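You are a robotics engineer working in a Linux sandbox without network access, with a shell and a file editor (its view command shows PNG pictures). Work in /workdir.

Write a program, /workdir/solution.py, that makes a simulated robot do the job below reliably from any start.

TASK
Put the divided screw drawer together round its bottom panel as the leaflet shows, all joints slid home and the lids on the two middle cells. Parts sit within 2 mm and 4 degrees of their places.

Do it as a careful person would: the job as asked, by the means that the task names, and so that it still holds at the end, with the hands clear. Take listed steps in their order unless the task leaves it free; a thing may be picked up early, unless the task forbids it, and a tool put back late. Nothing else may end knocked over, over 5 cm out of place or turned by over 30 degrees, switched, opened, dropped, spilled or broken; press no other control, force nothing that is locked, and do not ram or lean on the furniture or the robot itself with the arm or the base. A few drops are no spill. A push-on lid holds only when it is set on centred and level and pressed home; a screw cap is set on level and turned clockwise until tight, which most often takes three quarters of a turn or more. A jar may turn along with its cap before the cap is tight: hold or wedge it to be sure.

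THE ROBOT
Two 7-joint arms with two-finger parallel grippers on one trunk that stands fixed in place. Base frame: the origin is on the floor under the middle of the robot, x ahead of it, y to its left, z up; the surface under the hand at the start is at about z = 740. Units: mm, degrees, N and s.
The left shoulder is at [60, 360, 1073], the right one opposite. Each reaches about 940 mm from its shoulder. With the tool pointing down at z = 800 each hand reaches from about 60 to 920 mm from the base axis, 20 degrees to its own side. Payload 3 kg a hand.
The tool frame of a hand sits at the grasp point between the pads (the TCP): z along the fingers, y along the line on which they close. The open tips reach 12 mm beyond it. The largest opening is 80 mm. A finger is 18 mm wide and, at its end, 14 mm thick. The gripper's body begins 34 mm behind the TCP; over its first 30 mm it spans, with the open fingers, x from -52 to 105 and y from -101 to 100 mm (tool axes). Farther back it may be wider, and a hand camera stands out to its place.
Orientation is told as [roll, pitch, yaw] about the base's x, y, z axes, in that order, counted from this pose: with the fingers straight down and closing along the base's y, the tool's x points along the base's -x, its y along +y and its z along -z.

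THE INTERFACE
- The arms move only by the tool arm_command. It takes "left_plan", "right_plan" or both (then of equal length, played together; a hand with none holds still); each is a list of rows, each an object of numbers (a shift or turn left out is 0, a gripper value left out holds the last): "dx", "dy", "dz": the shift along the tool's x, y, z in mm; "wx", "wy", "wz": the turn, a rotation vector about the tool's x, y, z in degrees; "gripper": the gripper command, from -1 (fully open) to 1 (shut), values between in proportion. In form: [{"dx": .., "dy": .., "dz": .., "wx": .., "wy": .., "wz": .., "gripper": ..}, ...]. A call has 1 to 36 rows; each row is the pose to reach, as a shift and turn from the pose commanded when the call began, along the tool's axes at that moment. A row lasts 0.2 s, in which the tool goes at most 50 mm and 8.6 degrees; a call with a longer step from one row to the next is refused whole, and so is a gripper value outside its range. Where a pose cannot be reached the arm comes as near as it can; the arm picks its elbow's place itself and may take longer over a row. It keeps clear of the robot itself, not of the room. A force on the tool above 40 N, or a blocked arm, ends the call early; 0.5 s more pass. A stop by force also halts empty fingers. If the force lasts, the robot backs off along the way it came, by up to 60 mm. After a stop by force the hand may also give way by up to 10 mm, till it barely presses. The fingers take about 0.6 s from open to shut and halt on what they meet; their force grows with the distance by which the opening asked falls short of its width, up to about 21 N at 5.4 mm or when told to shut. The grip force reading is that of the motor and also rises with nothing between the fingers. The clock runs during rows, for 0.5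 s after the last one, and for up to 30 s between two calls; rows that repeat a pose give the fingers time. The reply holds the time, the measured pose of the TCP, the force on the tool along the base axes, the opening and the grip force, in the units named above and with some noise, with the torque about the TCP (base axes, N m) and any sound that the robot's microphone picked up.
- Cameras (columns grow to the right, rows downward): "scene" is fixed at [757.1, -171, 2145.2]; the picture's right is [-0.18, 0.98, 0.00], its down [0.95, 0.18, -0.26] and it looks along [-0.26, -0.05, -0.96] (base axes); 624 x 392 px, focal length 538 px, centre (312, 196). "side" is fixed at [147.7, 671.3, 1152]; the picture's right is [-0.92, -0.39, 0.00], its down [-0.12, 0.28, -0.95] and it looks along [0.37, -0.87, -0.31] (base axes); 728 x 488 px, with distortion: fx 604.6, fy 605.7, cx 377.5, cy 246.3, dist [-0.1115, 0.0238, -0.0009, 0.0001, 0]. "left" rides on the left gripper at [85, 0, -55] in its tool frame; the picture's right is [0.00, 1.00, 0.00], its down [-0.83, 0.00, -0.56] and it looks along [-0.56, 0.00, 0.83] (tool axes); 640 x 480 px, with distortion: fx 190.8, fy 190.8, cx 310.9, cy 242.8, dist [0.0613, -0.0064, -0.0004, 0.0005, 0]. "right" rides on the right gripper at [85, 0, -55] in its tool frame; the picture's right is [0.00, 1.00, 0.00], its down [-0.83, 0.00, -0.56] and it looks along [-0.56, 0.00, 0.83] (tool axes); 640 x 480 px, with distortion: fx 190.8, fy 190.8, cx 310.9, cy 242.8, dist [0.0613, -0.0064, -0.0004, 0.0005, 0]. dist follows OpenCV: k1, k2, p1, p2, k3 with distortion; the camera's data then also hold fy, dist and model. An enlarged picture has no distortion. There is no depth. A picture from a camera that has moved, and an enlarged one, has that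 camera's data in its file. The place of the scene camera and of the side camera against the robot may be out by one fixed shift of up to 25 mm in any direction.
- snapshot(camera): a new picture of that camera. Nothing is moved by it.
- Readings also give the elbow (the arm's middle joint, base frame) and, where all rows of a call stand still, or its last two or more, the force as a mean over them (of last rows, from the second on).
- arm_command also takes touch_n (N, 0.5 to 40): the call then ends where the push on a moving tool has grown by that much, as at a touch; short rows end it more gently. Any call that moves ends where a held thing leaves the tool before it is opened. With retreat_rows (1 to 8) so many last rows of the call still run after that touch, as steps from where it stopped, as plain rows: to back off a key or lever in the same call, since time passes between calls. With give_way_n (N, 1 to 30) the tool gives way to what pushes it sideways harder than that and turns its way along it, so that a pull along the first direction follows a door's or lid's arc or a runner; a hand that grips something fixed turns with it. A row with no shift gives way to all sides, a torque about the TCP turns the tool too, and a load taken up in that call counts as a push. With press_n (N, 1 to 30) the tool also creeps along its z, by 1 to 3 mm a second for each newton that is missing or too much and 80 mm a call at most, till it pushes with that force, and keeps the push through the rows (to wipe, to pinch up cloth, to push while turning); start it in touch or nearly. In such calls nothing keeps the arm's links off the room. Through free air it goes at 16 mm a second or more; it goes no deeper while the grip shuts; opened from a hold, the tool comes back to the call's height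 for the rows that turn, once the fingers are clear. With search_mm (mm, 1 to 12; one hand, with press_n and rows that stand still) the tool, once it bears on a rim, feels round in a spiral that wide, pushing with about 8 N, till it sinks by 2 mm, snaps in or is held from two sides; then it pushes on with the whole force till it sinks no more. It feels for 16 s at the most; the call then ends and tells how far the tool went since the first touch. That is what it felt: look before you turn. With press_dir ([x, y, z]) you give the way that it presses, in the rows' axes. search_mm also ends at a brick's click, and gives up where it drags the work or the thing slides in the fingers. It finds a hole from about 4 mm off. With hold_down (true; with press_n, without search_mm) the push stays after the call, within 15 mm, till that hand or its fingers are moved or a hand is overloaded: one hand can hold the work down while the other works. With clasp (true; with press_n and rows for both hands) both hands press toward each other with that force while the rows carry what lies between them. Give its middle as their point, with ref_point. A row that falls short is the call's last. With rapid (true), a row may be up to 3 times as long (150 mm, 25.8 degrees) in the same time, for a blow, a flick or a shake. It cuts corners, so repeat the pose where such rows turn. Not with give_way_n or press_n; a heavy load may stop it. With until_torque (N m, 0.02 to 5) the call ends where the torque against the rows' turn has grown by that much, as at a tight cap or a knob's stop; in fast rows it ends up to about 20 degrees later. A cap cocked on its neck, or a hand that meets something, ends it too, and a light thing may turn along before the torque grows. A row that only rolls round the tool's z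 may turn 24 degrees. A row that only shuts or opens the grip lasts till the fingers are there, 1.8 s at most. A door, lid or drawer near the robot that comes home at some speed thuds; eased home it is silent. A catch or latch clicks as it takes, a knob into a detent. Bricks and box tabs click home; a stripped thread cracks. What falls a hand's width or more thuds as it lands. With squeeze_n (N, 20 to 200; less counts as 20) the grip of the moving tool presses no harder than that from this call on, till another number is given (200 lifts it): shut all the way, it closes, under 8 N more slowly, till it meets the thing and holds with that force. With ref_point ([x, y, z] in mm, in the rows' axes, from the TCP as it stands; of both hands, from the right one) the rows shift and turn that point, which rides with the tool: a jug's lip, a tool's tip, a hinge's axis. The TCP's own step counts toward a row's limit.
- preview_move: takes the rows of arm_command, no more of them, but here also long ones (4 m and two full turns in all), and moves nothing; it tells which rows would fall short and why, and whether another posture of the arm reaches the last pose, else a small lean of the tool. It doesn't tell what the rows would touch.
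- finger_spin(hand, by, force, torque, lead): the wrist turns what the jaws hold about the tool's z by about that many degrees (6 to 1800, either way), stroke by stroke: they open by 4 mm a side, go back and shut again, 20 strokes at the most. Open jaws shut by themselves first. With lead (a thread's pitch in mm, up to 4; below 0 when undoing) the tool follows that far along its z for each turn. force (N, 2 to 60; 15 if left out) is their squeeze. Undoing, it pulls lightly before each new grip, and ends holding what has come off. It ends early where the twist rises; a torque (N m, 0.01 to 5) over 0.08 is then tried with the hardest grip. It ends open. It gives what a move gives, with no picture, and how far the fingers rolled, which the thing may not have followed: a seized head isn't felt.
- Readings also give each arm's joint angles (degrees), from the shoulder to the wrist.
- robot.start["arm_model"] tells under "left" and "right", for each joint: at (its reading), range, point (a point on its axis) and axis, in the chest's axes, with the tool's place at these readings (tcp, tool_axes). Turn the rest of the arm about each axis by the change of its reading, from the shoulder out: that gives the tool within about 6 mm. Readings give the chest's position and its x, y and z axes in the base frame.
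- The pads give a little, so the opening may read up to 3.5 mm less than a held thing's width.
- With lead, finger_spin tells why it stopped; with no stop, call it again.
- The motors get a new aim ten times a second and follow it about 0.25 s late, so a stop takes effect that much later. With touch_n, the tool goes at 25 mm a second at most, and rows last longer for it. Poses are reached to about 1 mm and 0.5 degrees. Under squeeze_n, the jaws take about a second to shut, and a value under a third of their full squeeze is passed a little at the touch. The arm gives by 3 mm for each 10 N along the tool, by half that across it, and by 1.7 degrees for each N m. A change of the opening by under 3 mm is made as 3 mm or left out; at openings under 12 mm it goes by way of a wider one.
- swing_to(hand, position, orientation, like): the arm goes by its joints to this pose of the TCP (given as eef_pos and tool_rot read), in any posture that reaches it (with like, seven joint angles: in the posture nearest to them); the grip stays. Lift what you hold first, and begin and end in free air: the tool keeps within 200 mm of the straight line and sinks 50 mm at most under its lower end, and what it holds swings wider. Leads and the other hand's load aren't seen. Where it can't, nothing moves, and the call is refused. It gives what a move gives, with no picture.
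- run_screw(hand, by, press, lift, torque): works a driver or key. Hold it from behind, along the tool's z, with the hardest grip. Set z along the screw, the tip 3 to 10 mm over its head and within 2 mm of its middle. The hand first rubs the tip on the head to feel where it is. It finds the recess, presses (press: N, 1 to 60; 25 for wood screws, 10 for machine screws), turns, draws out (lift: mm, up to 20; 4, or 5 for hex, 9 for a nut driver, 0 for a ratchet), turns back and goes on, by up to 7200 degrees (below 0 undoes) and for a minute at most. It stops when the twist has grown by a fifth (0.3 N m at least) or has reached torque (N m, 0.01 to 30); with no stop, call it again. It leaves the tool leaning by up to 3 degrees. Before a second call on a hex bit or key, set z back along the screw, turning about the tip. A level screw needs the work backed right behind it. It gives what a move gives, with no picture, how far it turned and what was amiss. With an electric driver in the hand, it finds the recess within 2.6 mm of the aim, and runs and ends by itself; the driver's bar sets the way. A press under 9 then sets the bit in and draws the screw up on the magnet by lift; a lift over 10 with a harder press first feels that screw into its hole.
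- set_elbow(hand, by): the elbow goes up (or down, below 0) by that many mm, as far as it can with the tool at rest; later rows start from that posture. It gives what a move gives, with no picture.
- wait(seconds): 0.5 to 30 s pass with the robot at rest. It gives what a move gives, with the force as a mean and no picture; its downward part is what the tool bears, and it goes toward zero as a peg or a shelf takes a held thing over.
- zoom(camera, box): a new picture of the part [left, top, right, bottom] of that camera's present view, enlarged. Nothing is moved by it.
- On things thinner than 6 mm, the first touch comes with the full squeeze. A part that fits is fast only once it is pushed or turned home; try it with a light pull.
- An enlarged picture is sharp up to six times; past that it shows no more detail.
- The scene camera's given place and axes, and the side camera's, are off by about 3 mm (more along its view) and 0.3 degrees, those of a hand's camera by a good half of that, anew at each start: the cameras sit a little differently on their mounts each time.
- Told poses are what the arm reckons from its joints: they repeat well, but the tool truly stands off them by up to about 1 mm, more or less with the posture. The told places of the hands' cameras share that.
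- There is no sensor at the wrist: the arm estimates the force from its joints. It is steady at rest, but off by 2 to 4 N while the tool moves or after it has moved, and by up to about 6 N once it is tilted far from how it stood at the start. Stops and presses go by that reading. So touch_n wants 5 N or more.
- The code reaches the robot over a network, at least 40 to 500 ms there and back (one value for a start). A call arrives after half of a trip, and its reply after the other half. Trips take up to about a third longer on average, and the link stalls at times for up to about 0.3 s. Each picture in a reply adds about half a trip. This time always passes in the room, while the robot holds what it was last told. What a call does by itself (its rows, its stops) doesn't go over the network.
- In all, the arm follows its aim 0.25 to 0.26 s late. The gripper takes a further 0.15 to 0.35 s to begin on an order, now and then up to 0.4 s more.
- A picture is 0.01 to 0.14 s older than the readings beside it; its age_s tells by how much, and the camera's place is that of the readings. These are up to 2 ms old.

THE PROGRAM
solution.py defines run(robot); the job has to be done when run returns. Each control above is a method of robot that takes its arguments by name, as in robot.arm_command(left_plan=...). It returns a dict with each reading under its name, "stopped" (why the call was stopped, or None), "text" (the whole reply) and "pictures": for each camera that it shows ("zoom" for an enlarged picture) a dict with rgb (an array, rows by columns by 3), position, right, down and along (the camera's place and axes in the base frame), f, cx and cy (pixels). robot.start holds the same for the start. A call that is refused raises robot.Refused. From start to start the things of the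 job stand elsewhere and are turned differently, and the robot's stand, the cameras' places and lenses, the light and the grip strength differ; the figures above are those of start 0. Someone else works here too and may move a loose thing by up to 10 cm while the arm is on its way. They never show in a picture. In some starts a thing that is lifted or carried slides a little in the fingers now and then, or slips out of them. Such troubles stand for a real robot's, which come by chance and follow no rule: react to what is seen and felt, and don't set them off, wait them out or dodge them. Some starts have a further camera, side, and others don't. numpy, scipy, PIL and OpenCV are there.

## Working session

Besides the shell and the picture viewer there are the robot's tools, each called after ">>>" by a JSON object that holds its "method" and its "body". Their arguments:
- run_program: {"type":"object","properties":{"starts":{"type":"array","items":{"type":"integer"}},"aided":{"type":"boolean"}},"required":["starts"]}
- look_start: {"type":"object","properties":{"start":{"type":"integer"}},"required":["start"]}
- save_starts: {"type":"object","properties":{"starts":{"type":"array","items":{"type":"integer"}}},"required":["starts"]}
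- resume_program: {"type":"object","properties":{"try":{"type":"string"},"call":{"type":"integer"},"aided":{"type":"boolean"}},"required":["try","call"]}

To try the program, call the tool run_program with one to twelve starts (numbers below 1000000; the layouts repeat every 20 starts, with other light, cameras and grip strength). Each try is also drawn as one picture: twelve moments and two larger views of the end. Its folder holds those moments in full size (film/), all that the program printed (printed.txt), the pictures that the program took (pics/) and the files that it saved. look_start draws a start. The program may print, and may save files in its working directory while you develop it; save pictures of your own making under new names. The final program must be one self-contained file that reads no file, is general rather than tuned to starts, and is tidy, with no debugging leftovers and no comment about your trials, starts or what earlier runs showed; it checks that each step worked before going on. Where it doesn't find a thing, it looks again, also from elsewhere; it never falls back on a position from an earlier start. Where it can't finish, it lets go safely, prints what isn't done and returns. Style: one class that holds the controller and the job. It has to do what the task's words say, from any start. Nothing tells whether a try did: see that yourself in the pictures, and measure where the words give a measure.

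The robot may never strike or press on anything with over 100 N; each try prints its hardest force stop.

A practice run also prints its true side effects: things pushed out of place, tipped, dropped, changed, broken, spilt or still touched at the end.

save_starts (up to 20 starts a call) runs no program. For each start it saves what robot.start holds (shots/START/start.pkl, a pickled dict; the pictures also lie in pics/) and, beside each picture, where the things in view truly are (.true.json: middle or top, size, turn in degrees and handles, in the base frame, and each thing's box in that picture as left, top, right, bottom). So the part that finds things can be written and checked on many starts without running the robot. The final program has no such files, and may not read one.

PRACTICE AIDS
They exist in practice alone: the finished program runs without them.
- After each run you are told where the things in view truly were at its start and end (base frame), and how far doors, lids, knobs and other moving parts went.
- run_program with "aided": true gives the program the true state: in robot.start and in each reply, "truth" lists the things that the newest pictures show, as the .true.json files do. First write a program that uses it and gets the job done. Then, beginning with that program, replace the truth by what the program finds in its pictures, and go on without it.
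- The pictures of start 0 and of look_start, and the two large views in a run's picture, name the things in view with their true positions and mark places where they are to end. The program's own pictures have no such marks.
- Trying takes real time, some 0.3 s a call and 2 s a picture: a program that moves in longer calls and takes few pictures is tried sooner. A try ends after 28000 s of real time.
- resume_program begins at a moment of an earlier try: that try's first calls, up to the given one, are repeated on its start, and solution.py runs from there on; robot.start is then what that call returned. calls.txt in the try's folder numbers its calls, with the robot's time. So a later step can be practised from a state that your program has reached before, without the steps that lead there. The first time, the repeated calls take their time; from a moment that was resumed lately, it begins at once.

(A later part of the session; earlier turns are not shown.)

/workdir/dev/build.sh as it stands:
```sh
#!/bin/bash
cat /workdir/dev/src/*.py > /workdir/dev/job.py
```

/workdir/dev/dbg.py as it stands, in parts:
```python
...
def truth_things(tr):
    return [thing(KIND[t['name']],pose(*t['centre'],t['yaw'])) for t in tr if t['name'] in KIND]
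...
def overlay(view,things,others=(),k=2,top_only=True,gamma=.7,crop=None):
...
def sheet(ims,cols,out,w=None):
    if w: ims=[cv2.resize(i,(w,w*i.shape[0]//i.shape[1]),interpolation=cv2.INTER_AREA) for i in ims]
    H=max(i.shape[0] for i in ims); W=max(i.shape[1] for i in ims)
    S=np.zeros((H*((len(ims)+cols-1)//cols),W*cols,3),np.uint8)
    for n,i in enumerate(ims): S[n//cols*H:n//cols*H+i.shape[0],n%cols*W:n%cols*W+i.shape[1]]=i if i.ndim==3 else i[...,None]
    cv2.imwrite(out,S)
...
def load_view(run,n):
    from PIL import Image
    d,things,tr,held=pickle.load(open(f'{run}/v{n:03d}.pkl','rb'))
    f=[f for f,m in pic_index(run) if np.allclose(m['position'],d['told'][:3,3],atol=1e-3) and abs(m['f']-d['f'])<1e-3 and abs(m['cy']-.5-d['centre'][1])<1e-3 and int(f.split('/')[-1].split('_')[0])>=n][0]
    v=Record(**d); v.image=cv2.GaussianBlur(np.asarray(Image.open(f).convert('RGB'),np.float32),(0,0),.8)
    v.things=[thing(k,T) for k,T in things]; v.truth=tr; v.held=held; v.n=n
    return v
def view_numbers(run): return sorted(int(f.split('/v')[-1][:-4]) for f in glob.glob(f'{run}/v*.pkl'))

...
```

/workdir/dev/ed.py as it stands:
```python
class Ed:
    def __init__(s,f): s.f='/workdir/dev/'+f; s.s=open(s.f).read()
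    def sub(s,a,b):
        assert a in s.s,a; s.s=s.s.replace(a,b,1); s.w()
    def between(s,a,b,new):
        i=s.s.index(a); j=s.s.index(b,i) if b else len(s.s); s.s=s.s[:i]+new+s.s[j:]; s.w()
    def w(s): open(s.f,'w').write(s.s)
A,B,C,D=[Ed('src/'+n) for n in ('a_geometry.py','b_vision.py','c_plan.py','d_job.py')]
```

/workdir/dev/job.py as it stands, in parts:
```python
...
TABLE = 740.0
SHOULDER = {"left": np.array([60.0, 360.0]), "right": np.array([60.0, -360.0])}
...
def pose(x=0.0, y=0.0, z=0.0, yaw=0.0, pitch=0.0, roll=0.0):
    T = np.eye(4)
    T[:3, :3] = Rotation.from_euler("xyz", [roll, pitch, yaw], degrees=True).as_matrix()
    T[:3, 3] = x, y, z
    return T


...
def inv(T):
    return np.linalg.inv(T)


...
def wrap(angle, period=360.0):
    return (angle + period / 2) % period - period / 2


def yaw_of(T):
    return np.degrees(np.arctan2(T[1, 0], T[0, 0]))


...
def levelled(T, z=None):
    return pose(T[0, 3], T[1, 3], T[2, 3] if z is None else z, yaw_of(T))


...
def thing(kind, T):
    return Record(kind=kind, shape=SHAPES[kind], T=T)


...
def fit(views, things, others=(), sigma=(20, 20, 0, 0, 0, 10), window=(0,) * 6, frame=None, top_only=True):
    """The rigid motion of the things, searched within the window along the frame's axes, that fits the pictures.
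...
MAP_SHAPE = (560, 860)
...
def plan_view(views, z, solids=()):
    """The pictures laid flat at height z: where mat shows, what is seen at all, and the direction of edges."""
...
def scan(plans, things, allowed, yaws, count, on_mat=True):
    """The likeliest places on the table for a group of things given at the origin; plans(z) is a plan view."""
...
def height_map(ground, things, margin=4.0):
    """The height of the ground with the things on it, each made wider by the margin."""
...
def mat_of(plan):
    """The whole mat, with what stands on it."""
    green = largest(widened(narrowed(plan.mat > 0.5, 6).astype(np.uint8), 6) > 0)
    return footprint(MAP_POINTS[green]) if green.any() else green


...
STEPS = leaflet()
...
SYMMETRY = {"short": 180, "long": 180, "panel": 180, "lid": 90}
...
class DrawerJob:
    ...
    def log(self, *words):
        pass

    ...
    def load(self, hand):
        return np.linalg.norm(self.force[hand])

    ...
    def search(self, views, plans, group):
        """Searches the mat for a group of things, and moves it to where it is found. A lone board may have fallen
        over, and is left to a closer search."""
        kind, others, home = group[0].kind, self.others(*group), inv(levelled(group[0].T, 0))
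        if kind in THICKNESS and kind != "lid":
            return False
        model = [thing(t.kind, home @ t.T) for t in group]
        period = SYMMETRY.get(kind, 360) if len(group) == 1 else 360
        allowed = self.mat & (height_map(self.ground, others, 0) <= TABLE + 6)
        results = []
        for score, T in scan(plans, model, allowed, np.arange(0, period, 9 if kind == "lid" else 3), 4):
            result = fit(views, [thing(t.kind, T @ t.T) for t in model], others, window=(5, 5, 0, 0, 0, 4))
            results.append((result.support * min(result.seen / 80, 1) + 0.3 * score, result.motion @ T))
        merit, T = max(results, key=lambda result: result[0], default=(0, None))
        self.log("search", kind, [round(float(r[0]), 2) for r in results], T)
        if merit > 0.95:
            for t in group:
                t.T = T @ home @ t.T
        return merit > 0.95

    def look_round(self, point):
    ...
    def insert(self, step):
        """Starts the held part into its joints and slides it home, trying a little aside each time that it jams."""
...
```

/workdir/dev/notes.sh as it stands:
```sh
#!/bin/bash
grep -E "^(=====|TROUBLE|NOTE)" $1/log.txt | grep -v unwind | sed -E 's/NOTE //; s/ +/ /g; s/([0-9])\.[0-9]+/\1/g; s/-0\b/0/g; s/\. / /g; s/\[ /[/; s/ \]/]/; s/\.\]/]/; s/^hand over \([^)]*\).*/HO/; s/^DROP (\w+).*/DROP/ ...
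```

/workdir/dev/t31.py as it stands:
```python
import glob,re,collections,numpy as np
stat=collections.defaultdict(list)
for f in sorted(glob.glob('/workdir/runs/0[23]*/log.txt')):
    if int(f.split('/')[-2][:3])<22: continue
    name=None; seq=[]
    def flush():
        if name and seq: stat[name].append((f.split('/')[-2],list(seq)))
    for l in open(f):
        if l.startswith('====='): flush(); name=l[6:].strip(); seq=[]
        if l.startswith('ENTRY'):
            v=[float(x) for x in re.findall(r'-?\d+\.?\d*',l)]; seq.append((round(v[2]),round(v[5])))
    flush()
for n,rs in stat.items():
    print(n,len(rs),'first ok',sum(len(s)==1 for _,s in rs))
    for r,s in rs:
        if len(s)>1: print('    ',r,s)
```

>>> {"method": "run_program", "body": {"starts": [99,80,83,90,92,94], "aided": true}}

```text
start 99: the program ran to its end; ended at 707 s after 417 calls; force stops 0; side effects: none; picture: runs/038_start99/film.png
truly, at the start (base frame, mm): drawer bottom panel middle [591.0, -63.0, 743.0], turned 98.0 degrees; walnut drawer front middle [658.0, -386.0, 784.0], turned -101.0 degrees; drawer back middle [715.0, -397.0, 784.0], turned 79.0 degrees; dovetailed drawer side middle [642.0, 166.0, 784.0], turned 84.0 degrees; long divider middle [545.0, -364.0, 771.0], turned -101.0 degrees; walnut cell lid middle [424.0, -165.0, 752.0], turned -126.0 degrees; dovetailed drawer side middle [699.0, 159.0, 784.0], turned 84.0 degrees; long divider middle [601.0, -375.0, 771.0], turned -101.0 degrees; walnut cell lid middle [410.0, -260.0, 752.0], turned -155.0 degrees; short divider middle [469.0, 185.0, 771.0], turned -96.0 degrees; short divider middle [526.0, 178.0, 771.0], turned -96.0 degrees; short divider middle [584.0, 172.0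, 771.0], turned -96.0 degrees; five-slot stand middle [584.0, 172.0, 752.0], turned -96.0 degrees; four-slot stand middle [630.0, -380.0, 752.0], turned -101.0 degrees; screw drawer leaflet middle [903.0, -219.0, 873.0], turned -89.0 degrees; hold-down arm middle [514.0, 699.0, 768.0], turned -90.0 degrees
truly, at the end (base frame, mm): drawer bottom panel middle [591.0, -63.0, 743.0], turned 98.0 degrees; walnut drawer front middle [508.0, -75.0, 776.0], turned -82.0 degrees; drawer back middle [675.0, -51.0, 776.0], turned 98.0 degrees; dovetailed drawer side middle [607.0, -171.0, 776.0], turned 8.0 degrees; long divider middle [618.0, -60.0, 769.0], turned -82.0 degrees; walnut cell lid middle [587.0, -37.0, 797.0], turned -172.0 degrees; dovetailed drawer side middle [576.0, 45.0, 776.0], turned -172.0 degrees; long divider middle [565.0, -67.0, 769.0], turned -82.0 degrees; walnut cell lid middle [595.0, -90.0, 797.0], turned -82.0 degrees; short divider middle [599.0, -116.0, 769.0], turned -172.0 degrees; short divider middle [591.0, -63.0, 769.0], turned 8.0 degrees; short divider middle [584.0, -11.0, 769.0], turned 8.0 degrees; hold-down arm middle [442.0, 699.0, 768.0], turned -90.0 degrees; hold-down arm middle [514.0, 699.0, 768.0], turned -90.0 degrees; clamp board middle [550.0, 705.0, 747.0], turned -90.0 degrees; stop block middle [586.0, 735.0, 760.0], turned -90.0 degrees
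The drawer is put together.

start 80: the program ran to its end; ended at 714 s after 436 calls; force stops 0; side effects: none; picture: runs/038_start80/film.png
truly, at the start (base frame, mm): drawer bottom panel middle [503.0, -127.0, 743.0], turned 172.0 degrees; walnut drawer front middle [558.0, -474.0, 784.0], turned -106.0 degrees; drawer back middle [614.0, -490.0, 784.0], turned 74.0 degrees; dovetailed drawer side middle [499.0, 104.0, 784.0], turned 109.0 degrees; long divider middle [447.0, -443.0, 771.0], turned -106.0 degrees; walnut cell lid middle [317.0, -98.0, 752.0], turned 159.0 degrees; dovetailed drawer side middle [554.0, 123.0, 784.0], turned 109.0 degrees; long divider middle [502.0, -459.0, 771.0], turned -106.0 degrees; walnut cell lid middle [347.0, -522.0, 752.0], turned 3.0 degrees; short divider middle [334.0, 48.0, 771.0], turned -71.0 degrees; short divider middle [389.0, 67.0, 771.0], turned -71.0 degrees; short divider middle [444.0, 86.0, 771.0], turned -71.0 degrees; screw drawer leaflet middle [800.0, -253.0, 873.0], turned -91.0 degrees; five-slot stand middle [444.0, 86.0, 752.0], turned -71.0 degrees; four-slot stand middle [530.0, -466.0, 752.0], turned -106.0 degrees; hold-down arm middle [414.0, 598.0, 768.0], turned -90.0 degrees
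truly, at the end (base frame, mm): drawer bottom panel middle [501.0, -126.0, 743.0], turned 171.0 degrees; walnut drawer front middle [513.0, -43.0, 776.0], turned 171.0 degrees; drawer back middle [487.0, -210.0, 776.0], turned -9.0 degrees; dovetailed drawer side middle [392.0, -110.0, 776.0], turned -99.0 degrees; long divider middle [496.0, -153.0, 769.0], turned 171.0 degrees; walnut cell lid middle [526.0, -130.0, 797.0], turned 81.0 degrees; dovetailed drawer side middle [608.0, -143.0, 776.0], turned 81.0 degrees; long divider middle [504.0, -100.0, 769.0], turned 171.0 degrees; walnut cell lid middle [474.0, -123.0, 797.0], turned 81.0 degrees; short divider middle [447.0, -118.0, 769.0], turned -99.0 degrees; short divider middle [500.0, -126.0, 769.0], turned -99.0 degrees; short divider middle [552.0, -134.0, 769.0], turned -99.0 degrees; hold-down arm middle [342.0, 598.0, 768.0], turned -90.0 degrees; clamp board middle [450.0, 605.0, 747.0], turned -90.0 degrees; backer insert middle [558.0, 605.0, 760.0], turned -86.0 degrees; four-slot stand middle [530.0, -466.0, 752.0], turned -106.0 degrees
lid 2: the fingers did not close on the part
The drawer is put together.

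start 83: the program ran to its end; ended at 924 s after 536 calls; force stops 0; side effects: none; picture: runs/038_start83/film.png
truly, at the start (base frame, mm): drawer bottom panel middle [765.0, -146.0, 743.0], turned -172.0 degrees; walnut drawer front middle [731.0, -525.0, 784.0], turned -86.0 degrees; drawer back middle [789.0, -522.0, 784.0], turned 94.0 degrees; dovetailed drawer side middle [723.0, 101.0, 784.0], turned 85.0 degrees; long divider middle [615.0, -533.0, 771.0], turned -86.0 degrees; walnut cell lid middle [583.0, -129.0, 752.0], turned 4.0 degrees; dovetailed drawer side middle [781.0, 95.0, 784.0], turned 85.0 degrees; long divider middle [673.0, -529.0, 771.0], turned -86.0 degrees; walnut cell lid middle [639.0, -336.0, 752.0], turned -123.0 degrees; short divider middle [550.0, 117.0, 771.0], turned -95.0 degrees; short divider middle [608.0, 111.0, 771.0], turned -95.0 degrees; short divider middle [665.0, 106.0, 771.0], turned -95.0 degrees; five-slot stand middle [665.0, 106.0, 752.0], turned -95.0 degrees; four-slot stand middle [702.0, -527.0, 752.0], turned -86.0 degrees; screw drawer leaflet middle [1040.0, -160.0, 873.0], turned -89.0 degrees
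truly, at the end (base frame, mm): drawer bottom panel middle [665.0, -152.0, 743.0], turned -173.0 degrees; walnut drawer front middle [654.0, -68.0, 776.0], turned -173.0 degrees; drawer back middle [674.0, -235.0, 776.0], turned 7.0 degrees; dovetailed drawer side middle [773.0, -138.0, 776.0], turned 97.0 degrees; long divider middle [667.0, -178.0, 769.0], turned -173.0 degrees; walnut cell lid middle [691.0, -148.0, 797.0], turned 7.0 degrees; dovetailed drawer side middle [556.0, -165.0, 776.0], turned -83.0 degrees; long divider middle [661.0, -125.0, 769.0], turned -173.0 degrees; walnut cell lid middle [638.0, -155.0, 797.0], turned -83.0 degrees; short divider middle [611.0, -158.0, 769.0], turned -83.0 degrees; short divider middle [664.0, -152.0, 769.0], turned -83.0 degrees; short divider middle [717.0, -145.0, 769.0], turned -83.0 degrees; hold-down arm middle [592.0, 649.0, 768.0], turned -90.0 degrees; hold-down arm middle [664.0, 649.0, 768.0], turned -90.0 degrees; four-slot stand middle [702.0, -527.0, 752.0], turned -86.0 degrees; clamp board middle [700.0, 655.0, 747.0], turned -90.0 degrees
left side: the part slipped out of the fingers
The drawer is put together.

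start 90: the program ran to its end; ended at 809 s after 511 calls; force stops 0; side effects: none; picture: runs/038_start90/film.png
truly, at the start (base frame, mm): drawer bottom panel middle [570.0, -152.0, 743.0], turned 96.0 degrees; walnut drawer front middle [640.0, -334.0, 784.0], turned -78.0 degrees; drawer back middle [696.0, -322.0, 784.0], turned 102.0 degrees; dovetailed drawer side middle [670.0, 150.0, 784.0], turned 83.0 degrees; long divider middle [527.0, -359.0, 771.0], turned -78.0 degrees; walnut cell lid middle [457.0, 20.0, 752.0], turned -129.0 degrees; dovetailed drawer side middle [727.0, 143.0, 784.0], turned 83.0 degrees; long divider middle [583.0, -347.0, 771.0], turned -78.0 degrees; walnut cell lid middle [413.0, -217.0, 752.0], turned 146.0 degrees; short divider middle [497.0, 171.0, 771.0], turned -97.0 degrees; short divider middle [555.0, 164.0, 771.0], turned -97.0 degrees; short divider middle [612.0, 157.0, 771.0], turned -97.0 degrees; five-slot stand middle [612.0, 157.0, 752.0], turned -97.0 degrees; four-slot stand middle [611.0, -341.0, 752.0], turned -78.0 degrees; screw drawer leaflet middle [886.0, -138.0, 873.0], turned -93.0 degrees
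truly, at the end (base frame, mm): drawer bottom panel middle [450.0, -99.0, 743.0], turned 86.0 degrees; walnut drawer front middle [365.0, -93.0, 776.0], turned -94.0 degrees; drawer back middle [533.0, -105.0, 776.0], turned 86.0 degrees; dovetailed drawer side middle [441.0, -208.0, 776.0], turned -4.0 degrees; long divider middle [476.0, -101.0, 769.0], turned -94.0 degrees; walnut cell lid middle [452.0, -72.0, 797.0], turned 176.0 degrees; dovetailed drawer side middle [458.0, 10.0, 776.0], turned 176.0 degrees; long divider middle [423.0, -97.0, 769.0], turned -94.0 degrees; walnut cell lid middle [447.0, -126.0, 797.0], turned 176.0 degrees; short divider middle [445.0, -152.0, 769.0], turned 176.0 degrees; short divider middle [450.0, -99.0, 769.0], turned -4.0 degrees; short divider middle [454.0, -46.0, 769.0], turned -4.0 degrees; hold-down arm middle [442.0, 699.0, 768.0], turned -90.0 degrees; hold-down arm middle [514.0, 699.0, 768.0], turned -90.0 degrees; clamp board middle [550.0, 705.0, 747.0], turned -90.0 degrees; stop block middle [586.0, 735.0, 760.0], turned -90.0 degrees
The drawer is put together.

start 92: the program ran to its end; ended at 822 s after 478 calls; force stops 0; side effects: none; picture: runs/038_start92/film.png
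truly, at the start (base frame, mm): drawer bottom panel middle [605.0, -177.0, 743.0], turned -43.0 degrees; walnut drawer front middle [488.0, -471.0, 784.0], turned -58.0 degrees; drawer back middle [537.0, -440.0, 784.0], turned 122.0 degrees; dovetailed drawer side middle [617.0, 133.0, 784.0], turned 83.0 degrees; long divider middle [389.0, -532.0, 771.0], turned -58.0 degrees; walnut cell lid middle [497.0, 13.0, 752.0], turned 80.0 degrees; dovetailed drawer side middle [674.0, 125.0, 784.0], turned 83.0 degrees; long divider middle [439.0, -501.0, 771.0], turned -58.0 degrees; walnut cell lid middle [366.0, -186.0, 752.0], turned -53.0 degrees; short divider middle [444.0, 155.0, 771.0], turned -97.0 degrees; short divider middle [502.0, 147.0, 771.0], turned -97.0 degrees; short divider middle [559.0, 140.0, 771.0], turned -97.0 degrees; five-slot stand middle [559.0, 140.0, 752.0], turned -97.0 degrees; screw drawer leaflet middle [860.0, -227.0, 873.0], turned -88.0 degrees; four-slot stand middle [463.0, -486.0, 752.0], turned -58.0 degrees
truly, at the end (base frame, mm): drawer bottom panel middle [534.0, -105.0, 743.0], turned -42.0 degrees; walnut drawer front middle [478.0, -168.0, 776.0], turned -42.0 degrees; drawer back middle [592.0, -43.0, 776.0], turned 138.0 degrees; dovetailed drawer side middle [616.0, -178.0, 776.0], turned 48.0 degrees; long divider middle [553.0, -85.0, 769.0], turned -42.0 degrees; walnut cell lid middle [556.0, -123.0, 797.0], turned 48.0 degrees; dovetailed drawer side middle [454.0, -32.0, 776.0], turned -132.0 degrees; long divider middle [517.0, -125.0, 769.0], turned 138.0 degrees; walnut cell lid middle [516.0, -87.0, 797.0], turned -42.0 degrees; short divider middle [575.0, -141.0, 769.0], turned -132.0 degrees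; short divider middle [535.0, -105.0, 769.0], turned -132.0 degrees; short divider middle [496.0, -69.0, 769.0], turned -132.0 degrees; hold-down arm middle [392.0, 648.0, 768.0], turned -90.0 degrees; hold-down arm middle [464.0, 648.0, 768.0], turned -90.0 degrees; four-slot stand middle [462.0, -487.0, 752.0], turned -58.0 degrees; clamp board middle [500.0, 655.0, 747.0], turned -90.0 degrees
The drawer is put together.

start 94: the program ran to its end; ended at 651 s after 429 calls; force stops 0; side effects: none; picture: runs/038_start94/film.png
truly, at the start (base frame, mm): drawer bottom panel middle [568.0, -148.0, 743.0], turned 146.0 degrees; walnut drawer front middle [544.0, -432.0, 784.0], turned -104.0 degrees; drawer back middle [600.0, -446.0, 784.0], turned 76.0 degrees; dovetailed drawer side middle [594.0, 78.0, 784.0], turned 91.0 degrees; long divider middle [431.0, -403.0, 771.0], turned -104.0 degrees; walnut cell lid middle [382.0, -231.0, 752.0], turned 119.0 degrees; dovetailed drawer side middle [652.0, 80.0, 784.0], turned 91.0 degrees; long divider middle [487.0, -418.0, 771.0], turned -104.0 degrees; walnut cell lid middle [328.0, -350.0, 752.0], turned -81.0 degrees; short divider middle [420.0, 74.0, 771.0], turned -89.0 degrees; short divider middle [478.0, 76.0, 771.0], turned -89.0 degrees; short divider middle [536.0, 77.0, 771.0], turned -89.0 degrees; four-slot stand middle [516.0, -425.0, 752.0], turned -104.0 degrees; five-slot stand middle [536.0, 77.0, 752.0], turned -89.0 degrees; screw drawer leaflet middle [833.0, -168.0, 873.0], turned -89.0 degrees
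truly, at the end (base frame, mm): drawer bottom panel middle [572.0, -141.0, 743.0], turned 146.0 degrees; walnut drawer front middle [526.0, -212.0, 776.0], turned -34.0 degrees; drawer back middle [619.0, -71.0, 776.0], turned 146.0 degrees; dovetailed drawer side middle [664.0, -202.0, 776.0], turned 56.0 degrees; long divider middle [587.0, -119.0, 769.0], turned -34.0 degrees; walnut cell lid middle [550.0, -127.0, 797.0], turned 147.0 degrees; dovetailed drawer side middle [481.0, -81.0, 776.0], turned -124.0 degrees; long divider middle [558.0, -164.0, 769.0], turned -34.0 degrees; walnut cell lid middle [594.0, -157.0, 797.0], turned -33.0 degrees; short divider middle [617.0, -171.0, 769.0], turned -124.0 degrees; short divider middle [573.0, -142.0, 769.0], turned -124.0 degrees; short divider middle [528.0, -112.0, 769.0], turned -124.0 degrees; hold-down arm middle [392.0, 649.0, 768.0], turned -90.0 degrees; hold-down arm middle [464.0, 649.0, 768.0], turned -90.0 degrees; clamp board middle [500.0, 655.0, 747.0], turned -90.0 degrees; four-slot stand middle [515.0, -425.0, 752.0], turned -104.0 degrees
The drawer is put together.
```

```bash
cd /workdir; ls runs/038_start80 | grep -v pkl | head; for s in 80 83; do dev/notes.sh runs/038_start$s; done; grep -n "TROUBLE" -B12 runs/038_start80/log.txt | grep -v "^.*miss" | cut -c1-190; python - <<'E'
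import sys; sys.path.insert(0,'/workdir/dev')
from dbg import *
r='/workdir/runs/038_start92'; n=view_numbers(r)[-1]
d,things,tr,held=pickle.load(open(f'{r}/v{n:03d}.pkl','rb')); print(tr[:3])
E
```

```text
calls.txt
film
film.png
log.txt
pics
printed.txt
solution.py

lid 2: TROUBLE the fingers did not close on the part;


left side: hunt (720 84 784 | y84 p0 r0);
left side: cost -24; take r w12 (-35 0 26 ) usual 0 28;
short divider 3: close up;

903-   #383 arm_c r t617 [346.6, -520.0, 889.5] [0.2, 0.0, 2.4] F [0.0, 0.9, 0.4] T [-0.26, -0.05, 0.12] g 28.8 J [-16, -16, -15, 168, -9, 27, -25]    
905-   #384 view right f1150
906-fit ['lid'] sup 0.86 m0.86 n167 step [-0.23 -1.59 -0.   -0.    0.   -0.01]
907-   #385 arm_c r t619 [347.1, -522.3, 808.8] [0.2, 0.0, 2.3] F [-0.2, -0.2, 1.6] T [0.08, -0.09, 0.3] g 28.8 J [-11, 3, -15, 167, 7, 9, -37]    
909-   #386 arm_c r t622 [347.5, -522.4, 764.2] [0.1, 0.1, 2.4] F [-0.4, 0.3, 0.6] T [-0.04, 0.11, 0.34] g 28.8 J [-23, 15, 0, 164, 22, 0, -48] {'touch_n': 12}   
911-   #387 arm_c r t623 [347.0, -522.0, 764.3] [0.1, 0.0, 2.4] F [-0.4, -0.1, 0.6] T [-0.01, 0.09, 0.29] g 0.0 J [-23, 15, 0, 164, 22, 0, -48]    
913-   #388 arm_c r t625 [347.1, -522.1, 764.3] [0.1, 0.0, 2.4] F [-0.5, 0.0, 0.6] T [-0.04, 0.07, 0.25] g 27.0 J [-23, 15, 0, 164, 22, 0, -48]    
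915:TROUBLE the fingers did not close on the part
[{'name': 'drawer bottom panel', 'centre': [534.0, -105.0, 743.0], 'size': [215.0, 162.0, 6.0], 'yaw': -42.0, 'tilt': 0, 'foot_top_z': [740.0, 746.0]}, {'name': 'walnut drawer front', 'centre': [478.0, -168.0, 776.0], 'size': [254.0, 16.0, 72.0], 'yaw': -42.0, 'tilt': 0, 'foot_top_z': [740.0, 812.0]}, {'name': 'drawer back', 'centre': [592.0, -43.0, 776.0], 'size': [254.0, 16.0, 72.0], 'yaw': 138.0, 'tilt': 0, 'foot_top_z': [740.0, 812.0]}]
```

```bash
cd /workdir; python dev/t31.py | grep -E "first|038"; grep -h "search" runs/038_*/log.txt | cut -c1-90
```

```text
left side 30 first ok 28
right side 33 first ok 26
back 28 first ok 25
short divider 1 28 first ok 28
short divider 2 33 first ok 27
     038_start83 [(-1, -6), (-1, -6), (-6, -5)]
short divider 3 27 first ok 27
long divider 1 32 first ok 26
long divider 2 26 first ok 20
     038_start92 [(-8, -4), (-4, -7)]
lid 1 3 first ok 2
lid 2 3 first ok 2
search panel [1.54, 1.17, 0.67, 0.7] (503.43 -124.70 -0.00 | y171.76 p0.00 r-0.00)
search stand4 [1.19, 0.76, 0.85, 0.72] (529.65 -463.71 -0.00 | y-105.96 p-0.00 r0.00)
search stand5 [1.29, 0.84, 0.84, 0.86] (444.85 87.94 -0.00 | y-71.00 p-0.00 r0.00)
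search lid [1.5, 1.12, 1.42, 0.87] (347.24 -520.91 -0.00 | y2.46 p-0.00 r0.00)
search lid [1.12, 0.87, 0.63, 0.57] (316.69 -92.44 -0.00 | y68.25 p0.00 r0.00)
search lid [1.54, 1.45, 1.22, 0.6] (295.88 -546.28 -0.00 | y2.01 p-0.00 r0.00)
search panel [1.57, 1.24, 0.78, 1.22] (767.68 -146.28 0.00 | y8.24 p-0.00 r-0.00)
search stand4 [1.1, 1.03, 0.81, 0.84] (705.18 -530.04 0.00 | y-86.35 p-0.00 r0.00)
search stand5 [1.2, 0.91, 0.84, 0.76] (666.45 105.79 0.00 | y-95.24 p0.00 r0.00)
search lid [1.46, 1.42, 1.32, 0.76] (641.23 -338.03 0.00 | y56.57 p0.00 r0.00)
search lid [1.42, 1.32, 0.76, 0.74] (584.83 -130.28 0.00 | y4.58 p-0.00 r0.00)
search panel [1.36, 0.76, 0.65, 0.72] (567.70 -149.91 0.00 | y96.38 p-0.00 r0.00)
search stand4 [1.17, 0.91, 0.76, 0.84] (609.31 -338.79 0.00 | y-77.52 p0.00 r0.00)
search stand5 [1.12, 0.81, 0.71, 0.71] (610.33 156.95 -0.00 | y-96.86 p-0.00 r0.00)
search lid [1.4, 1.2, 0.72, 0.72] (411.08 -215.03 0.00 | y56.13 p0.00 r0.00)
search lid [1.2, 0.72, 0.72, 0.67] (455.76 24.00 0.00 | y50.67 p-0.00 r0.00)
search panel [1.57, 0.68, 0.76, 0.71] (605.48 -173.99 0.00 | y137.52 p-0.00 r-0.00)
search stand4 [1.31, 0.95, 0.92, 0.8] (462.41 -483.51 0.00 | y-58.08 p0.00 r0.00)
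search stand5 [1.2, 1.1, 0.82, 0.72] (559.40 144.95 0.00 | y-97.03 p-0.00 r-0.00)
search lid [1.36, 1.42, 1.35, 0.77] (497.14 17.19 0.00 | y79.73 p0.00 r0.00)
search lid [1.36, 0.77, 0.77, 0.72] (365.00 -182.32 0.00 | y36.88 p-0.00 r0.00)
search panel [1.32, 0.65, 0.71, 0.87] (569.71 -144.64 0.00 | y145.94 p0.00 r-0.00)
search stand4 [1.19, 0.92, 0.89, 0.77] (515.80 -423.36 0.00 | y-104.69 p0.00 r0.00)
search stand5 [1.08, 0.98, 0.63, 0.75] (537.51 75.70 0.00 | y-88.67 p0.00 r0.00)
search lid [1.52, 1.2, 1.32, 0.78] (329.50 -346.67 -0.00 | y8.48 p0.00 r0.00)
search lid [1.2, 0.78, 0.77, 0.76] (383.87 -226.65 0.00 | y29.13 p0.00 r0.00)
search panel [1.52, 0.66, 0.8, 0.76] (590.87 -59.59 0.00 | y98.02 p-0.00 r-0.00)
search stand4 [1.11, 0.79, 0.91, 0.72] (629.94 -377.29 -0.00 | y-100.85 p-0.00 r-0.00)
search stand5 [1.18, 0.83, 0.99, 0.75] (583.24 174.86 0.00 | y-96.21 p-0.00 r0.00)
search lid [1.42, 1.41, 0.75, 0.78] (408.86 -257.22 -0.00 | y25.67 p0.00 r-0.00)
search lid [1.41, 0.75, 0.78, 0.71] (422.42 -162.18 0.00 | y54.10 p-0.00 r0.00)
```

```bash
cd /workdir; python - <<'E'
import glob,re,collections
d=collections.defaultdict(list)
for f in sorted(glob.glob('runs/0[23]*/log.txt')):
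    seen=set()
    for l in open(f):
        m=re.match(r'search (\w+) \[(.*?)\]',l)
        if m and m.group(2):
            v=sorted(map(float,m.group(2).split(',')))[::-1]
            k=m.group(1)
            if k=='lid' and 'lid' in seen: k='lid2'
            if k not in seen: d[k].append((v[0],v[1],f.split('/')[1])); seen.add(k)
for k,v in d.items():
    v.sort(); print(k,len(v),v[:7],'max second',max(x[1] for x in v))
E
```

```text
panel 48 [(0.8, 0.62, '021_start13'), (0.84, 0.84, '022_start4'), (0.92, 0.92, '021_start3'), (1.09, 0.84, '024_start26'), (1.15, 0.9, '032_start47'), (1.16, 0.9, '029_start47'), (1.19, 0.84, '025_start44')] max second 1.25
stand4 48 [(0.75, 0.63, '021_start3'), (0.8, 0.65, '021_start13'), (0.83, 0.64, '022_start4'), (1.09, 0.93, '024_start26'), (1.09, 0.96, '028_start47'), (1.09, 0.97, '024_start10'), (1.1, 0.87, '029_start47')] max second 1.06
stand5 48 [(0.84, 0.84, '021_start3'), (0.85, 0.84, '021_start13'), (0.87, 0.66, '022_start4'), (1.0, 0.73, '024_start20'), (1.0, 0.73, '029_start47'), (1.0, 0.73, '032_start47'), (1.01, 0.82, '028_start47')] max second 1.17
lid 48 [(0.82, 0.78, '021_start3'), (0.9, 0.9, '021_start13'), (0.91, 0.91, '022_start4'), (1.13, 1.05, '037_start68'), (1.2, 1.14, '036_start61'), (1.2, 1.14, '037_start77'), (1.21, 1.12, '024_start10')] max second 1.5
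lid2 48 [(0.7, 0.7, '021_start13'), (0.78, 0.78, '021_start3'), (0.91, 0.43, '022_start4'), (1.05, 0.75, '037_start68'), (1.07, 0.74, '024_start20'), (1.12, 0.71, '024_start10'), (1.12, 0.87, '038_start80')] max second 1.41
side 1 [(1.14, 1.09, '024_start23')] max second 1.09
```

```bash
cd /workdir/dev; export OMP_NUM_THREADS=1 MALLOC_MMAP_THRESHOLD_=1000000000 MALLOC_TRIM_THRESHOLD_=1000000000; cat > t32.py <<'E'
from dbg import *
ims=[]
for r in ('024_start20','032_start47','038_start80','037_start68'):
    run='../runs/'+r; ns=view_numbers(run); v=load_view(run,ns[0]); th=load_view(run,ns[4]).things
    print(r,np.percentile(v.image.mean(2),[10,50,90]), np.abs(cv2.Laplacian(v.image[...,1],-1)).mean())
    ims.append(overlay(v,[t for t in th if t.kind in('short','side','stand5','lid')],th,k=2,gamma=1)[:700,200:1280])
sheet(ims,2,'../pics/a.png',900)
E
python t32.py
```

```text
024_start20 [ 43.46  70.37 176.16] 2.5372217
032_start47 [ 64.83  94.   172.76] 2.6730518
038_start80 [ 44.68  78.65 184.92] 2.333428
037_start68 [ 62.04  93.74 191.8 ] 3.3404512
```

View /workdir/pics/a.png

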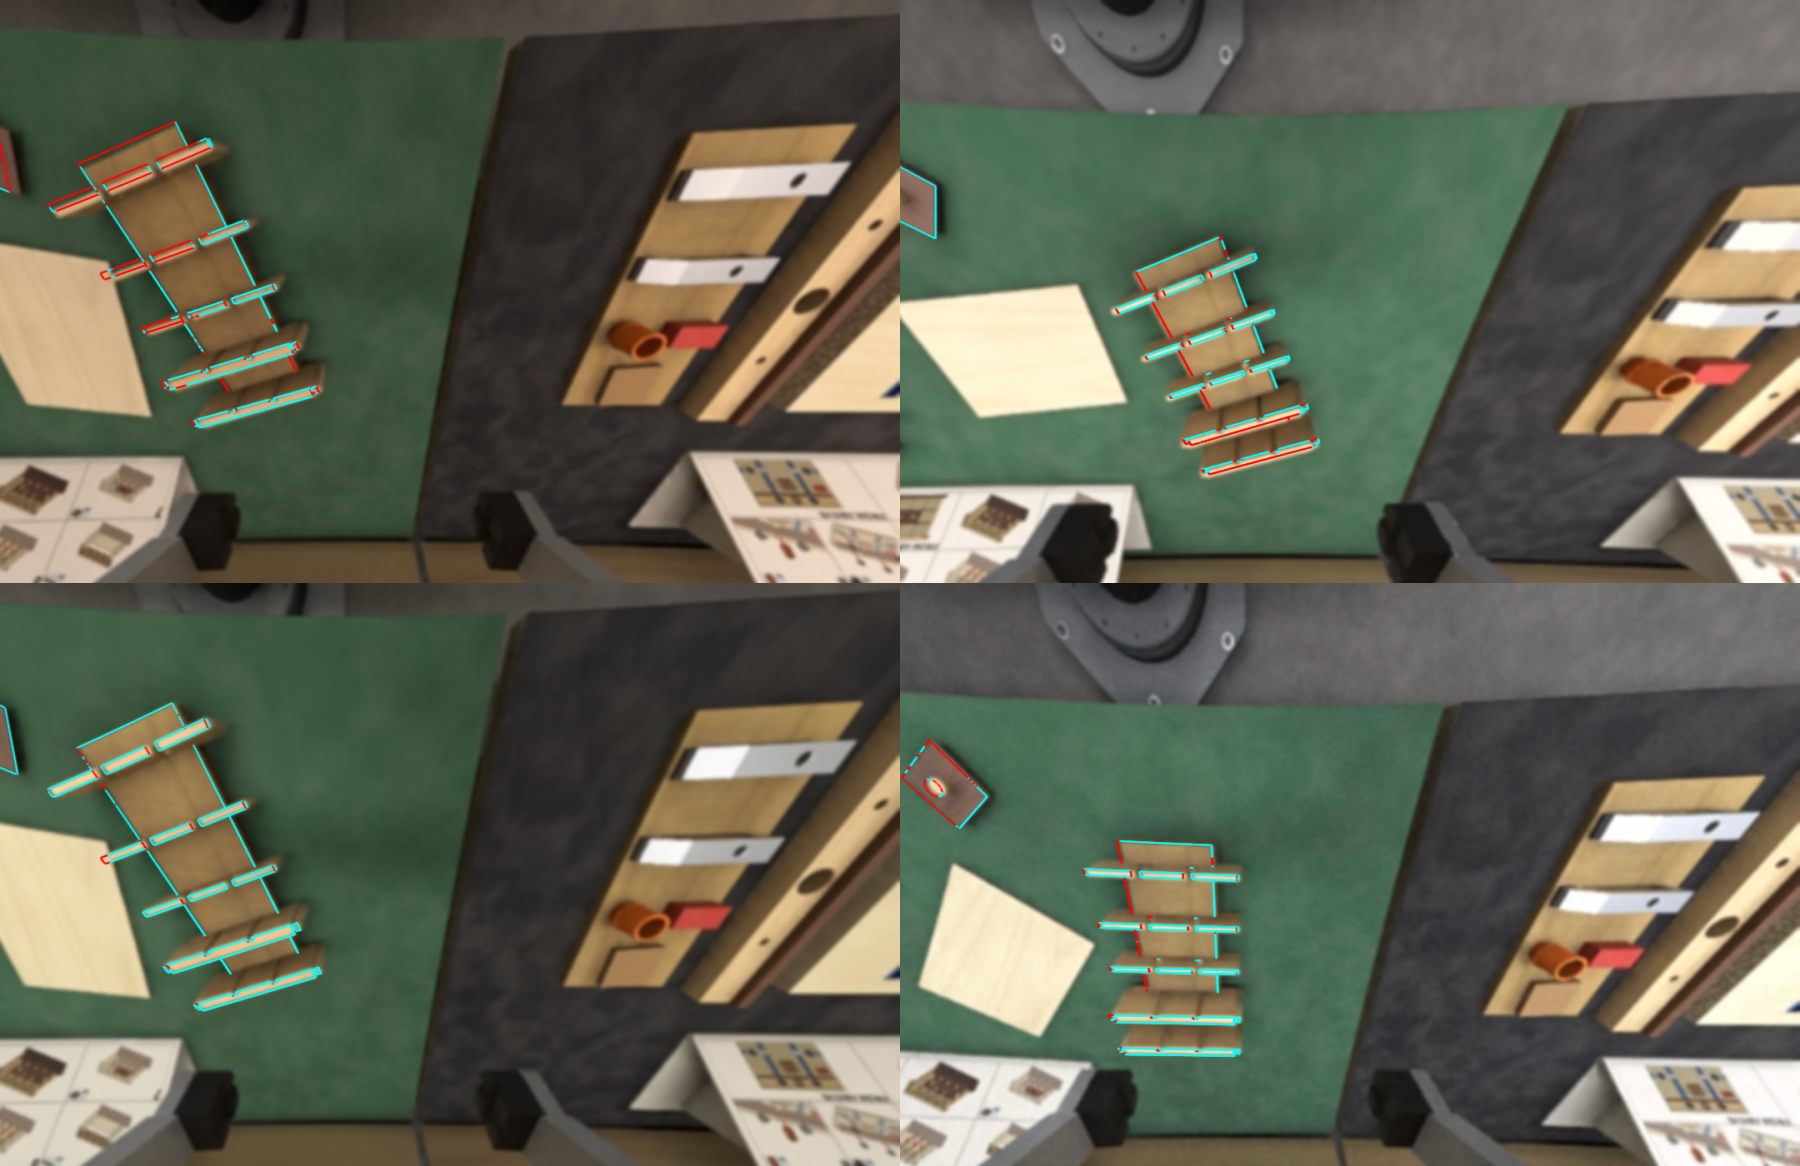

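```bash
cd /workdir/dev; export OMP_NUM_THREADS=1 MALLOC_MMAP_THRESHOLD_=1000000000 MALLOC_TRIM_THRESHOLD_=1000000000; cat > t33.py <<'E'
from dbg import *
import re,os
from multiprocessing import Pool
def one(run):
    ns=view_numbers(run); views=[load_view(run,n) for n in ns[:4]]; th=load_view(run,ns[4]).things
    mat=mat_of(plan_view(views,TABLE)); plans=cache(lambda z:plan_view(views,z)); ground=np.full(MAP_SHAPE,TABLE,np.float32)
    groups=[th[:1],th[1:6],th[6:12],th[12:13],th[13:14]]; out=[]; known=[]
    for g in groups:
        kind=g[0].kind; home=inv(levelled(g[0].T,0)); model=[thing(t.kind,home@t.T) for t in g]
        period=SYMMETRY.get(kind,360) if len(g)==1 else 360
        allowed=mat&(height_map(ground,known,0)<=TABLE+6)
        for score,T in scan(plans,model,allowed,np.arange(0,period,9 if kind=='lid' else 3),4):
            r=fit(views,[thing(t.kind,T@t.T) for t in model],known,window=(5,5,0,0,0,4)); T=r.motion@T
            there=[thing(t.kind,T@t.T) for t in model]
            fs=[fit([v for v in views if v.hand==h],there,known,sigma=(3,3,3,0,0,1)) for h in SHOULDER]
            s2=sum(f.support*f.seen for f in fs)/(sum(f.seen for f in fs)+1)
            cands=[t for t in th if t.kind==kind]
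            d=min(np.linalg.norm((T-t.T)[:2,3])+abs(wrap(yaw_of(T)-yaw_of(t.T),period))*(0.3 if kind=='lid' else 1) for t in cands)
            out.append((run,kind,len(known),d,score,r.support,s2,r.seen))
        known+=g
    return out
if __name__=='__main__':
    runs={}
    for f in sorted(glob.glob('../runs/0[23]*/log.txt')):
        r=os.path.dirname(f)
        if int(r.split('/')[-1][:3])>=23 and len(view_numbers(r))>5 and sum(l.startswith('search') for l in open(f).readlines()[:80])>=5: runs[r.split('start')[1]]=r
    res=sum(Pool(2).map(one,list(runs.values())),[]); pickle.dump(res,open('t33.pkl','wb')); print(len(runs))
E
time python t33.py; cat > t34.py <<'E'
import pickle,collections,numpy as np
res=pickle.load(open('t33.pkl','rb'))
for name,f in (('old',lambda r:r[5]*min(r[7]/80,1)+.3*r[4]),('new',lambda r:r[6]*min(r[7]/80,1)+.3*r[4]),('sup',lambda r:r[6]),('scan',lambda r:r[4])):
  for n in (0,1,6,12,13):
    t=collections.defaultdict(list); fl=collections.defaultdict(list)
    for r in res:
        if r[2]==n: (t if r[3]<6 else fl)[r[0]].append(f(r)); k=r[1]
    T=sorted(max(v) for v in t.values()); F=sorted(max(v) for v in fl.values())
    print(name,k,len(T),'true',np.round(T[:4],2),'%.2f'%np.mean(T),'false',np.round(F[-4:],2),'gap',np.round(sorted(max(t[k])-max(fl[k]) for k in t if k in fl)[:3],2))
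E
python t34.py
```

```text
38
old panel 38 true [1.09 1.15 1.19 1.24] 1.46 false [0.9  0.91 0.92 1.  ] gap [0.24 0.25 0.29]
old stand4 38 true [1.09 1.09 1.1  1.1 ] 1.21 false [1.   1.01 1.04 1.05] gap [0.17 0.21 0.23]
old stand5 38 true [1.   1.   1.04 1.09] 1.21 false [0.95 0.95 0.95 0.95] gap [0.13 0.16 0.27]
old lid 38 true [1.13 1.2  1.2  1.21] 1.44 false [0.78 0.79 0.8  0.99] gap [0.28 0.47 0.58]
old lid 38 true [1.05 1.07 1.12 1.12] 1.32 false [0.79 0.79 0.8  0.99] gap [0.16 0.34 0.38]
new panel 38 true [1.4  1.42 1.43 1.48] 1.57 false [0.96 1.01 1.07 1.23] gap [0.36 0.51 0.53]
new stand4 38 true [1.12 1.12 1.13 1.14] 1.25 false [1.06 1.08 1.11 1.23] gap [0.11 0.15 0.18]
new stand5 38 true [1.23 1.25 1.26 1.26] 1.32 false [1.2  1.21 1.21 1.22] gap [0.12 0.13 0.13]
new lid 38 true [1.3  1.41 1.44 1.44] 1.48 false [0.81 0.88 1.1  1.24] gap [0.2  0.25 0.58]
new lid 38 true [1.07 1.18 1.27 1.29] 1.43 false [0.88 0.9  1.1  1.24] gap [0.05 0.18 0.32]
sup panel 38 true [0.84 0.84 0.84 0.87] 0.92 false [0.66 0.67 0.75 0.93] gap [-0.    0.18  0.26]
sup stand4 38 true [0.77 0.77 0.77 0.79] 0.83 false [0.75 0.75 0.8  0.86] gap [-0.   -0.    0.07]
sup stand5 38 true [0.87 0.88 0.89 0.89] 0.90 false [0.91 0.91 0.91 0.91] gap [-0.  0.  0.]
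sup lid 38 true [0.73 0.85 0.86 0.87] 0.89 false [0.65 0.75 0.85 0.87] gap [-0.02  0.03  0.05]
sup lid 38 true [0.59 0.7  0.73 0.74] 0.85 false [0.73 0.75 0.85 0.87] gap [-0.17 -0.12 -0.05]
scan panel 38 true [1.87 1.93 1.96 1.96] 2.16 false [1.09 1.1  1.1  1.19] gap [0.85 0.89 0.92]
scan stand4 38 true [1.03 1.14 1.15 1.16] 1.40 false [1.24 1.24 1.27 1.32] gap [0.03 0.07 0.16]
scan stand5 38 true [1.17 1.19 1.21 1.23] 1.39 false [1.23 1.25 1.27 1.3 ] gap [0.24 0.25 0.26]
scan lid 38 true [1.79 1.82 1.83 1.87] 1.97 false [1.15 1.16 1.17 1.27] gap [0.64 0.68 0.74]
scan lid 38 true [1.58 1.6  1.66 1.77] 1.90 false [1.16 1.17 1.17 1.27] gap [0.45 0.57 0.58]
real	8m50.012s
user	16m43.652s
sys	0m2.204s
```

```bash
cd /workdir/dev; export OMP_NUM_THREADS=1; cat > e.py <<'E'
from ed import *
D.sub('''        if merit > 0.95:
            for t in group:
                t.T = T @ home @ t.T
        return merit > 0.95
''','''        found = merit > (0.95 if self.calibrated else 0.88)
        for t in group if found else ():
            t.T = T @ home @ t.T
        return found
''')
E
python e.py; ./build.sh; cat > check.py <<'E'
from dbg import *
from scipy.optimize import minimize
def check(things):
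    P=[t for t in things if t.kind=='panel'][0]; best=None
    for flip in (0,180):
        def errs(d):
            F=P.T@pose(0,0,0,flip+d); out=[]
            for st in STEPS:
                c=[inv(F@st.place)@t.T for t in things if t.kind==st.kind]
                if not c: out.append((99,99,99,99)); continue
                e=min(c,key=lambda e:np.linalg.norm(e[:3,3])); out.append((*e[:3,3],wrap(yaw_of(e),SYMMETRY.get(st.kind,360))))
            return np.array(out)
        e=min((errs(d) for d in np.arange(-.5,.51,.1)),key=lambda e:(e[:,:3]**2).sum())
        if best is None or (e[:,:3]**2).sum()<(best[:,:3]**2).sum(): best=e
    d=np.linalg.norm(best[:,:3],axis=1); k=d.argmax()
    return 'worst %.1f mm (%s %s) turn %.0f; mean %.1f'%(d[k],STEPS[k].name,best[k,:3].round(1),np.abs(best[:,3]).max(),d.mean())
if __name__=='__main__':
  for r in sys.argv[1:]:
    d,things,tr,held=pickle.load(open(f'{r}/v{view_numbers(r)[-1]:03d}.pkl','rb'))
    print(r.split('/')[-1],check(truth_things(tr)))
E
python check.py ../runs/03[478]_*
```

```text
034_start60 worst 1.8 mm (lid 1 [ 1.   1.4 -0.5]) turn 0; mean 1.2
034_start61 worst 1.0 mm (lid 2 [ 0.7 -0.4 -0.5]) turn 0; mean 0.4
034_start62 worst 1.1 mm (back [-0.9 -0.5  0. ]) turn 1; mean 0.7
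034_start64 worst 1.2 mm (long divider 1 [ 0.4 -1.2  0. ]) turn 0; mean 0.5
034_start65 worst 1.0 mm (back [-1.   0.2  0. ]) turn 0; mean 0.6
034_start66 worst 2.0 mm (left side [ 2.  -0.4  0. ]) turn 1; mean 1.2
037_start68 worst 1.0 mm (lid 2 [-0.9 -0.1 -0.5]) turn 1; mean 0.5
037_start73 worst 1.3 mm (long divider 2 [1.  0.8 0. ]) turn 1; mean 0.9
037_start75 worst 386.5 mm (short divider 3 [-51.4 383.1   2. ]) turn 170; mean 266.2
037_start76 worst 1.4 mm (short divider 2 [-0.  -1.4  0. ]) turn 1; mean 1.0
037_start77 worst 1.2 mm (lid 1 [ 0.3 -1.1 -0.5]) turn 0; mean 0.7
037_start78 worst 0.8 mm (long divider 1 [-0.1 -0.8  0. ]) turn 1; mean 0.5
038_start80 worst 1.6 mm (short divider 3 [ 0.3 -1.6  0. ]) turn 0; mean 1.2
038_start83 worst 1.6 mm (back [-1.2  1.   0. ]) turn 0; mean 1.0
038_start90 worst 1.3 mm (back [0.4 1.3 0. ]) turn 0; mean 0.7
038_start92 worst 2.4 mm (lid 2 [ 1.9  1.4 -0.5]) turn 0; mean 1.3
038_start94 worst 1.5 mm (lid 2 [ 0.7 -1.2 -0.5]) turn 1; mean 0.9
038_start99 worst 1.1 mm (long divider 2 [0.9 0.7 0. ]) turn 0; mean 0.6
```

```bash
cd /workdir/dev; export OMP_NUM_THREADS=1; cat > t35.py <<'E'
from dbg import *
from scipy.optimize import least_squares
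rows=[];E=[]
for r in sorted(glob.glob('../runs/0[23]*')):
    ns=view_numbers(r)
    if not ns or int(r.split('/')[-1][:3])<24: continue
    tr=pickle.load(open(f'{r}/v{ns[-1]:03d}.pkl','rb'))[2]
    if not tr: continue
    th=truth_things(tr); K=lambda k:[t for t in th if t.kind==k]
    if len(K('lid'))<2 or any(abs(t.T[2,3]-797)>1.1 for t in K('lid')): continue
    P=K('panel')[0]; F=P.T@pose(yaw=180*((inv(P.T)@K('front')[0].T)[1,3]>0))
    m=[min(K(st.kind),key=lambda t:np.linalg.norm((F@st.place-t.T)[:3,3])) for st in STEPS]
    def res(q): return np.array([(inv(F@pose(q[0],q[1],0,q[2]))@t.T-st.place)[:2,3] for t,st in zip(m,STEPS)])
    q=least_squares(lambda q:res(q).ravel(),np.zeros(3)).x; e=res(q)+q[:2]
    rows.append(q); E.append(e); print(r[8:],q.round(1),'worst %.1f'%np.linalg.norm(e,axis=1).max(),STEPS[np.linalg.norm(e,axis=1).argmax()].name)
rows=np.array(rows);E=np.array(E); print(rows.mean(0),rows.std(0))
for k,st in enumerate(STEPS): print(st.name,E[:,k].mean(0),E[:,k].std(0),(E[:,k]-rows[:,:2]).std(0))
E
python t35.py
```

```text
024_start2 [-0.4  2.9  0.3] worst 3.5 left side
024_start20 [ 0.5  0.8 -0.4] worst 1.5 right side
024_start25 [-1.4 -1.8  0.6] worst 3.5 lid 1
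027_start43 [ 1.1 -0.4  0.4] worst 1.9 long divider 2
027_start50 [ 1.   0.2 -0.1] worst 1.5 lid 1
027_start52 [0.5 0.7 0.5] worst 1.6 right side
032_start47 [0.2 0.5 0. ] worst 1.9 lid 2
032_start51 [1.5 0.1 0.5] worst 2.1 long divider 2
034_start60 [ 0.8  0.8 -0.2] worst 1.7 lid 1
034_start61 [ 0.1 -0.1 -0.1] worst 0.8 lid 2
034_start62 [ 0.1  0.  -0.4] worst 1.1 back
034_start64 [ 0.1 -0.2 -0.4] worst 1.2 long divider 1
034_start65 [ 0. -0.  0.] worst 1.1 back
034_start66 [ 0.2 -1.   0.6] worst 1.9 left side
037_start68 [-0.4 -0.3 -0.5] worst 0.9 lid 2
037_start73 [ 0.6  0.4 -0.4] worst 1.3 long divider 2
037_start76 [0.9 0.1 0. ] worst 1.4 short divider 2
037_start77 [ 0.2 -0.4  0.1] worst 1.1 front
037_start78 [ 0.  -0.3  0.4] worst 0.8 long divider 1
038_start80 [1.  0.5 0.3] worst 1.6 short divider 3
038_start83 [ 0.8 -0.6 -0. ] worst 1.6 back
038_start90 [ 0.  -0.5 -0.4] worst 1.3 back
038_start92 [ 1.   0.8 -0.2] worst 2.4 lid 2
038_start94 [ 0.7 -0.3  0.5] worst 1.4 short divider 2
038_start99 [0.3 0.3 0.2] worst 1.1 long divider 2
[0.38 0.1  0.06] [0.58 0.83 0.35]
front [ 0.19 -0.  ] [0.72 0.64] [0.41 0.51]
left side [ 0.17 -0.02] [0.53 1.05] [0.28 0.35]
right side [0.48 0.23] [0.58 0.8 ] [0.35 0.2 ]
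back [0.53 0.19] [0.61 0.86] [0.45 0.52]
short divider 1 [0.4  0.08] [0.7  0.96] [0.31 0.33]
short divider 2 [0.42 0.23] [0.68 0.82] [0.25 0.27]
short divider 3 [0.51 0.13] [0.72 0.93] [0.28 0.29]
long divider 1 [ 0.34 -0.17] [0.68 0.98] [0.24 0.3 ]
long divider 2 [0.49 0.2 ] [0.75 0.9 ] [0.37 0.25]
lid 1 [0.34 0.04] [0.76 1.08] [0.35 0.48]
lid 2 [0.37 0.18] [0.73 0.96] [0.46 0.53]
```

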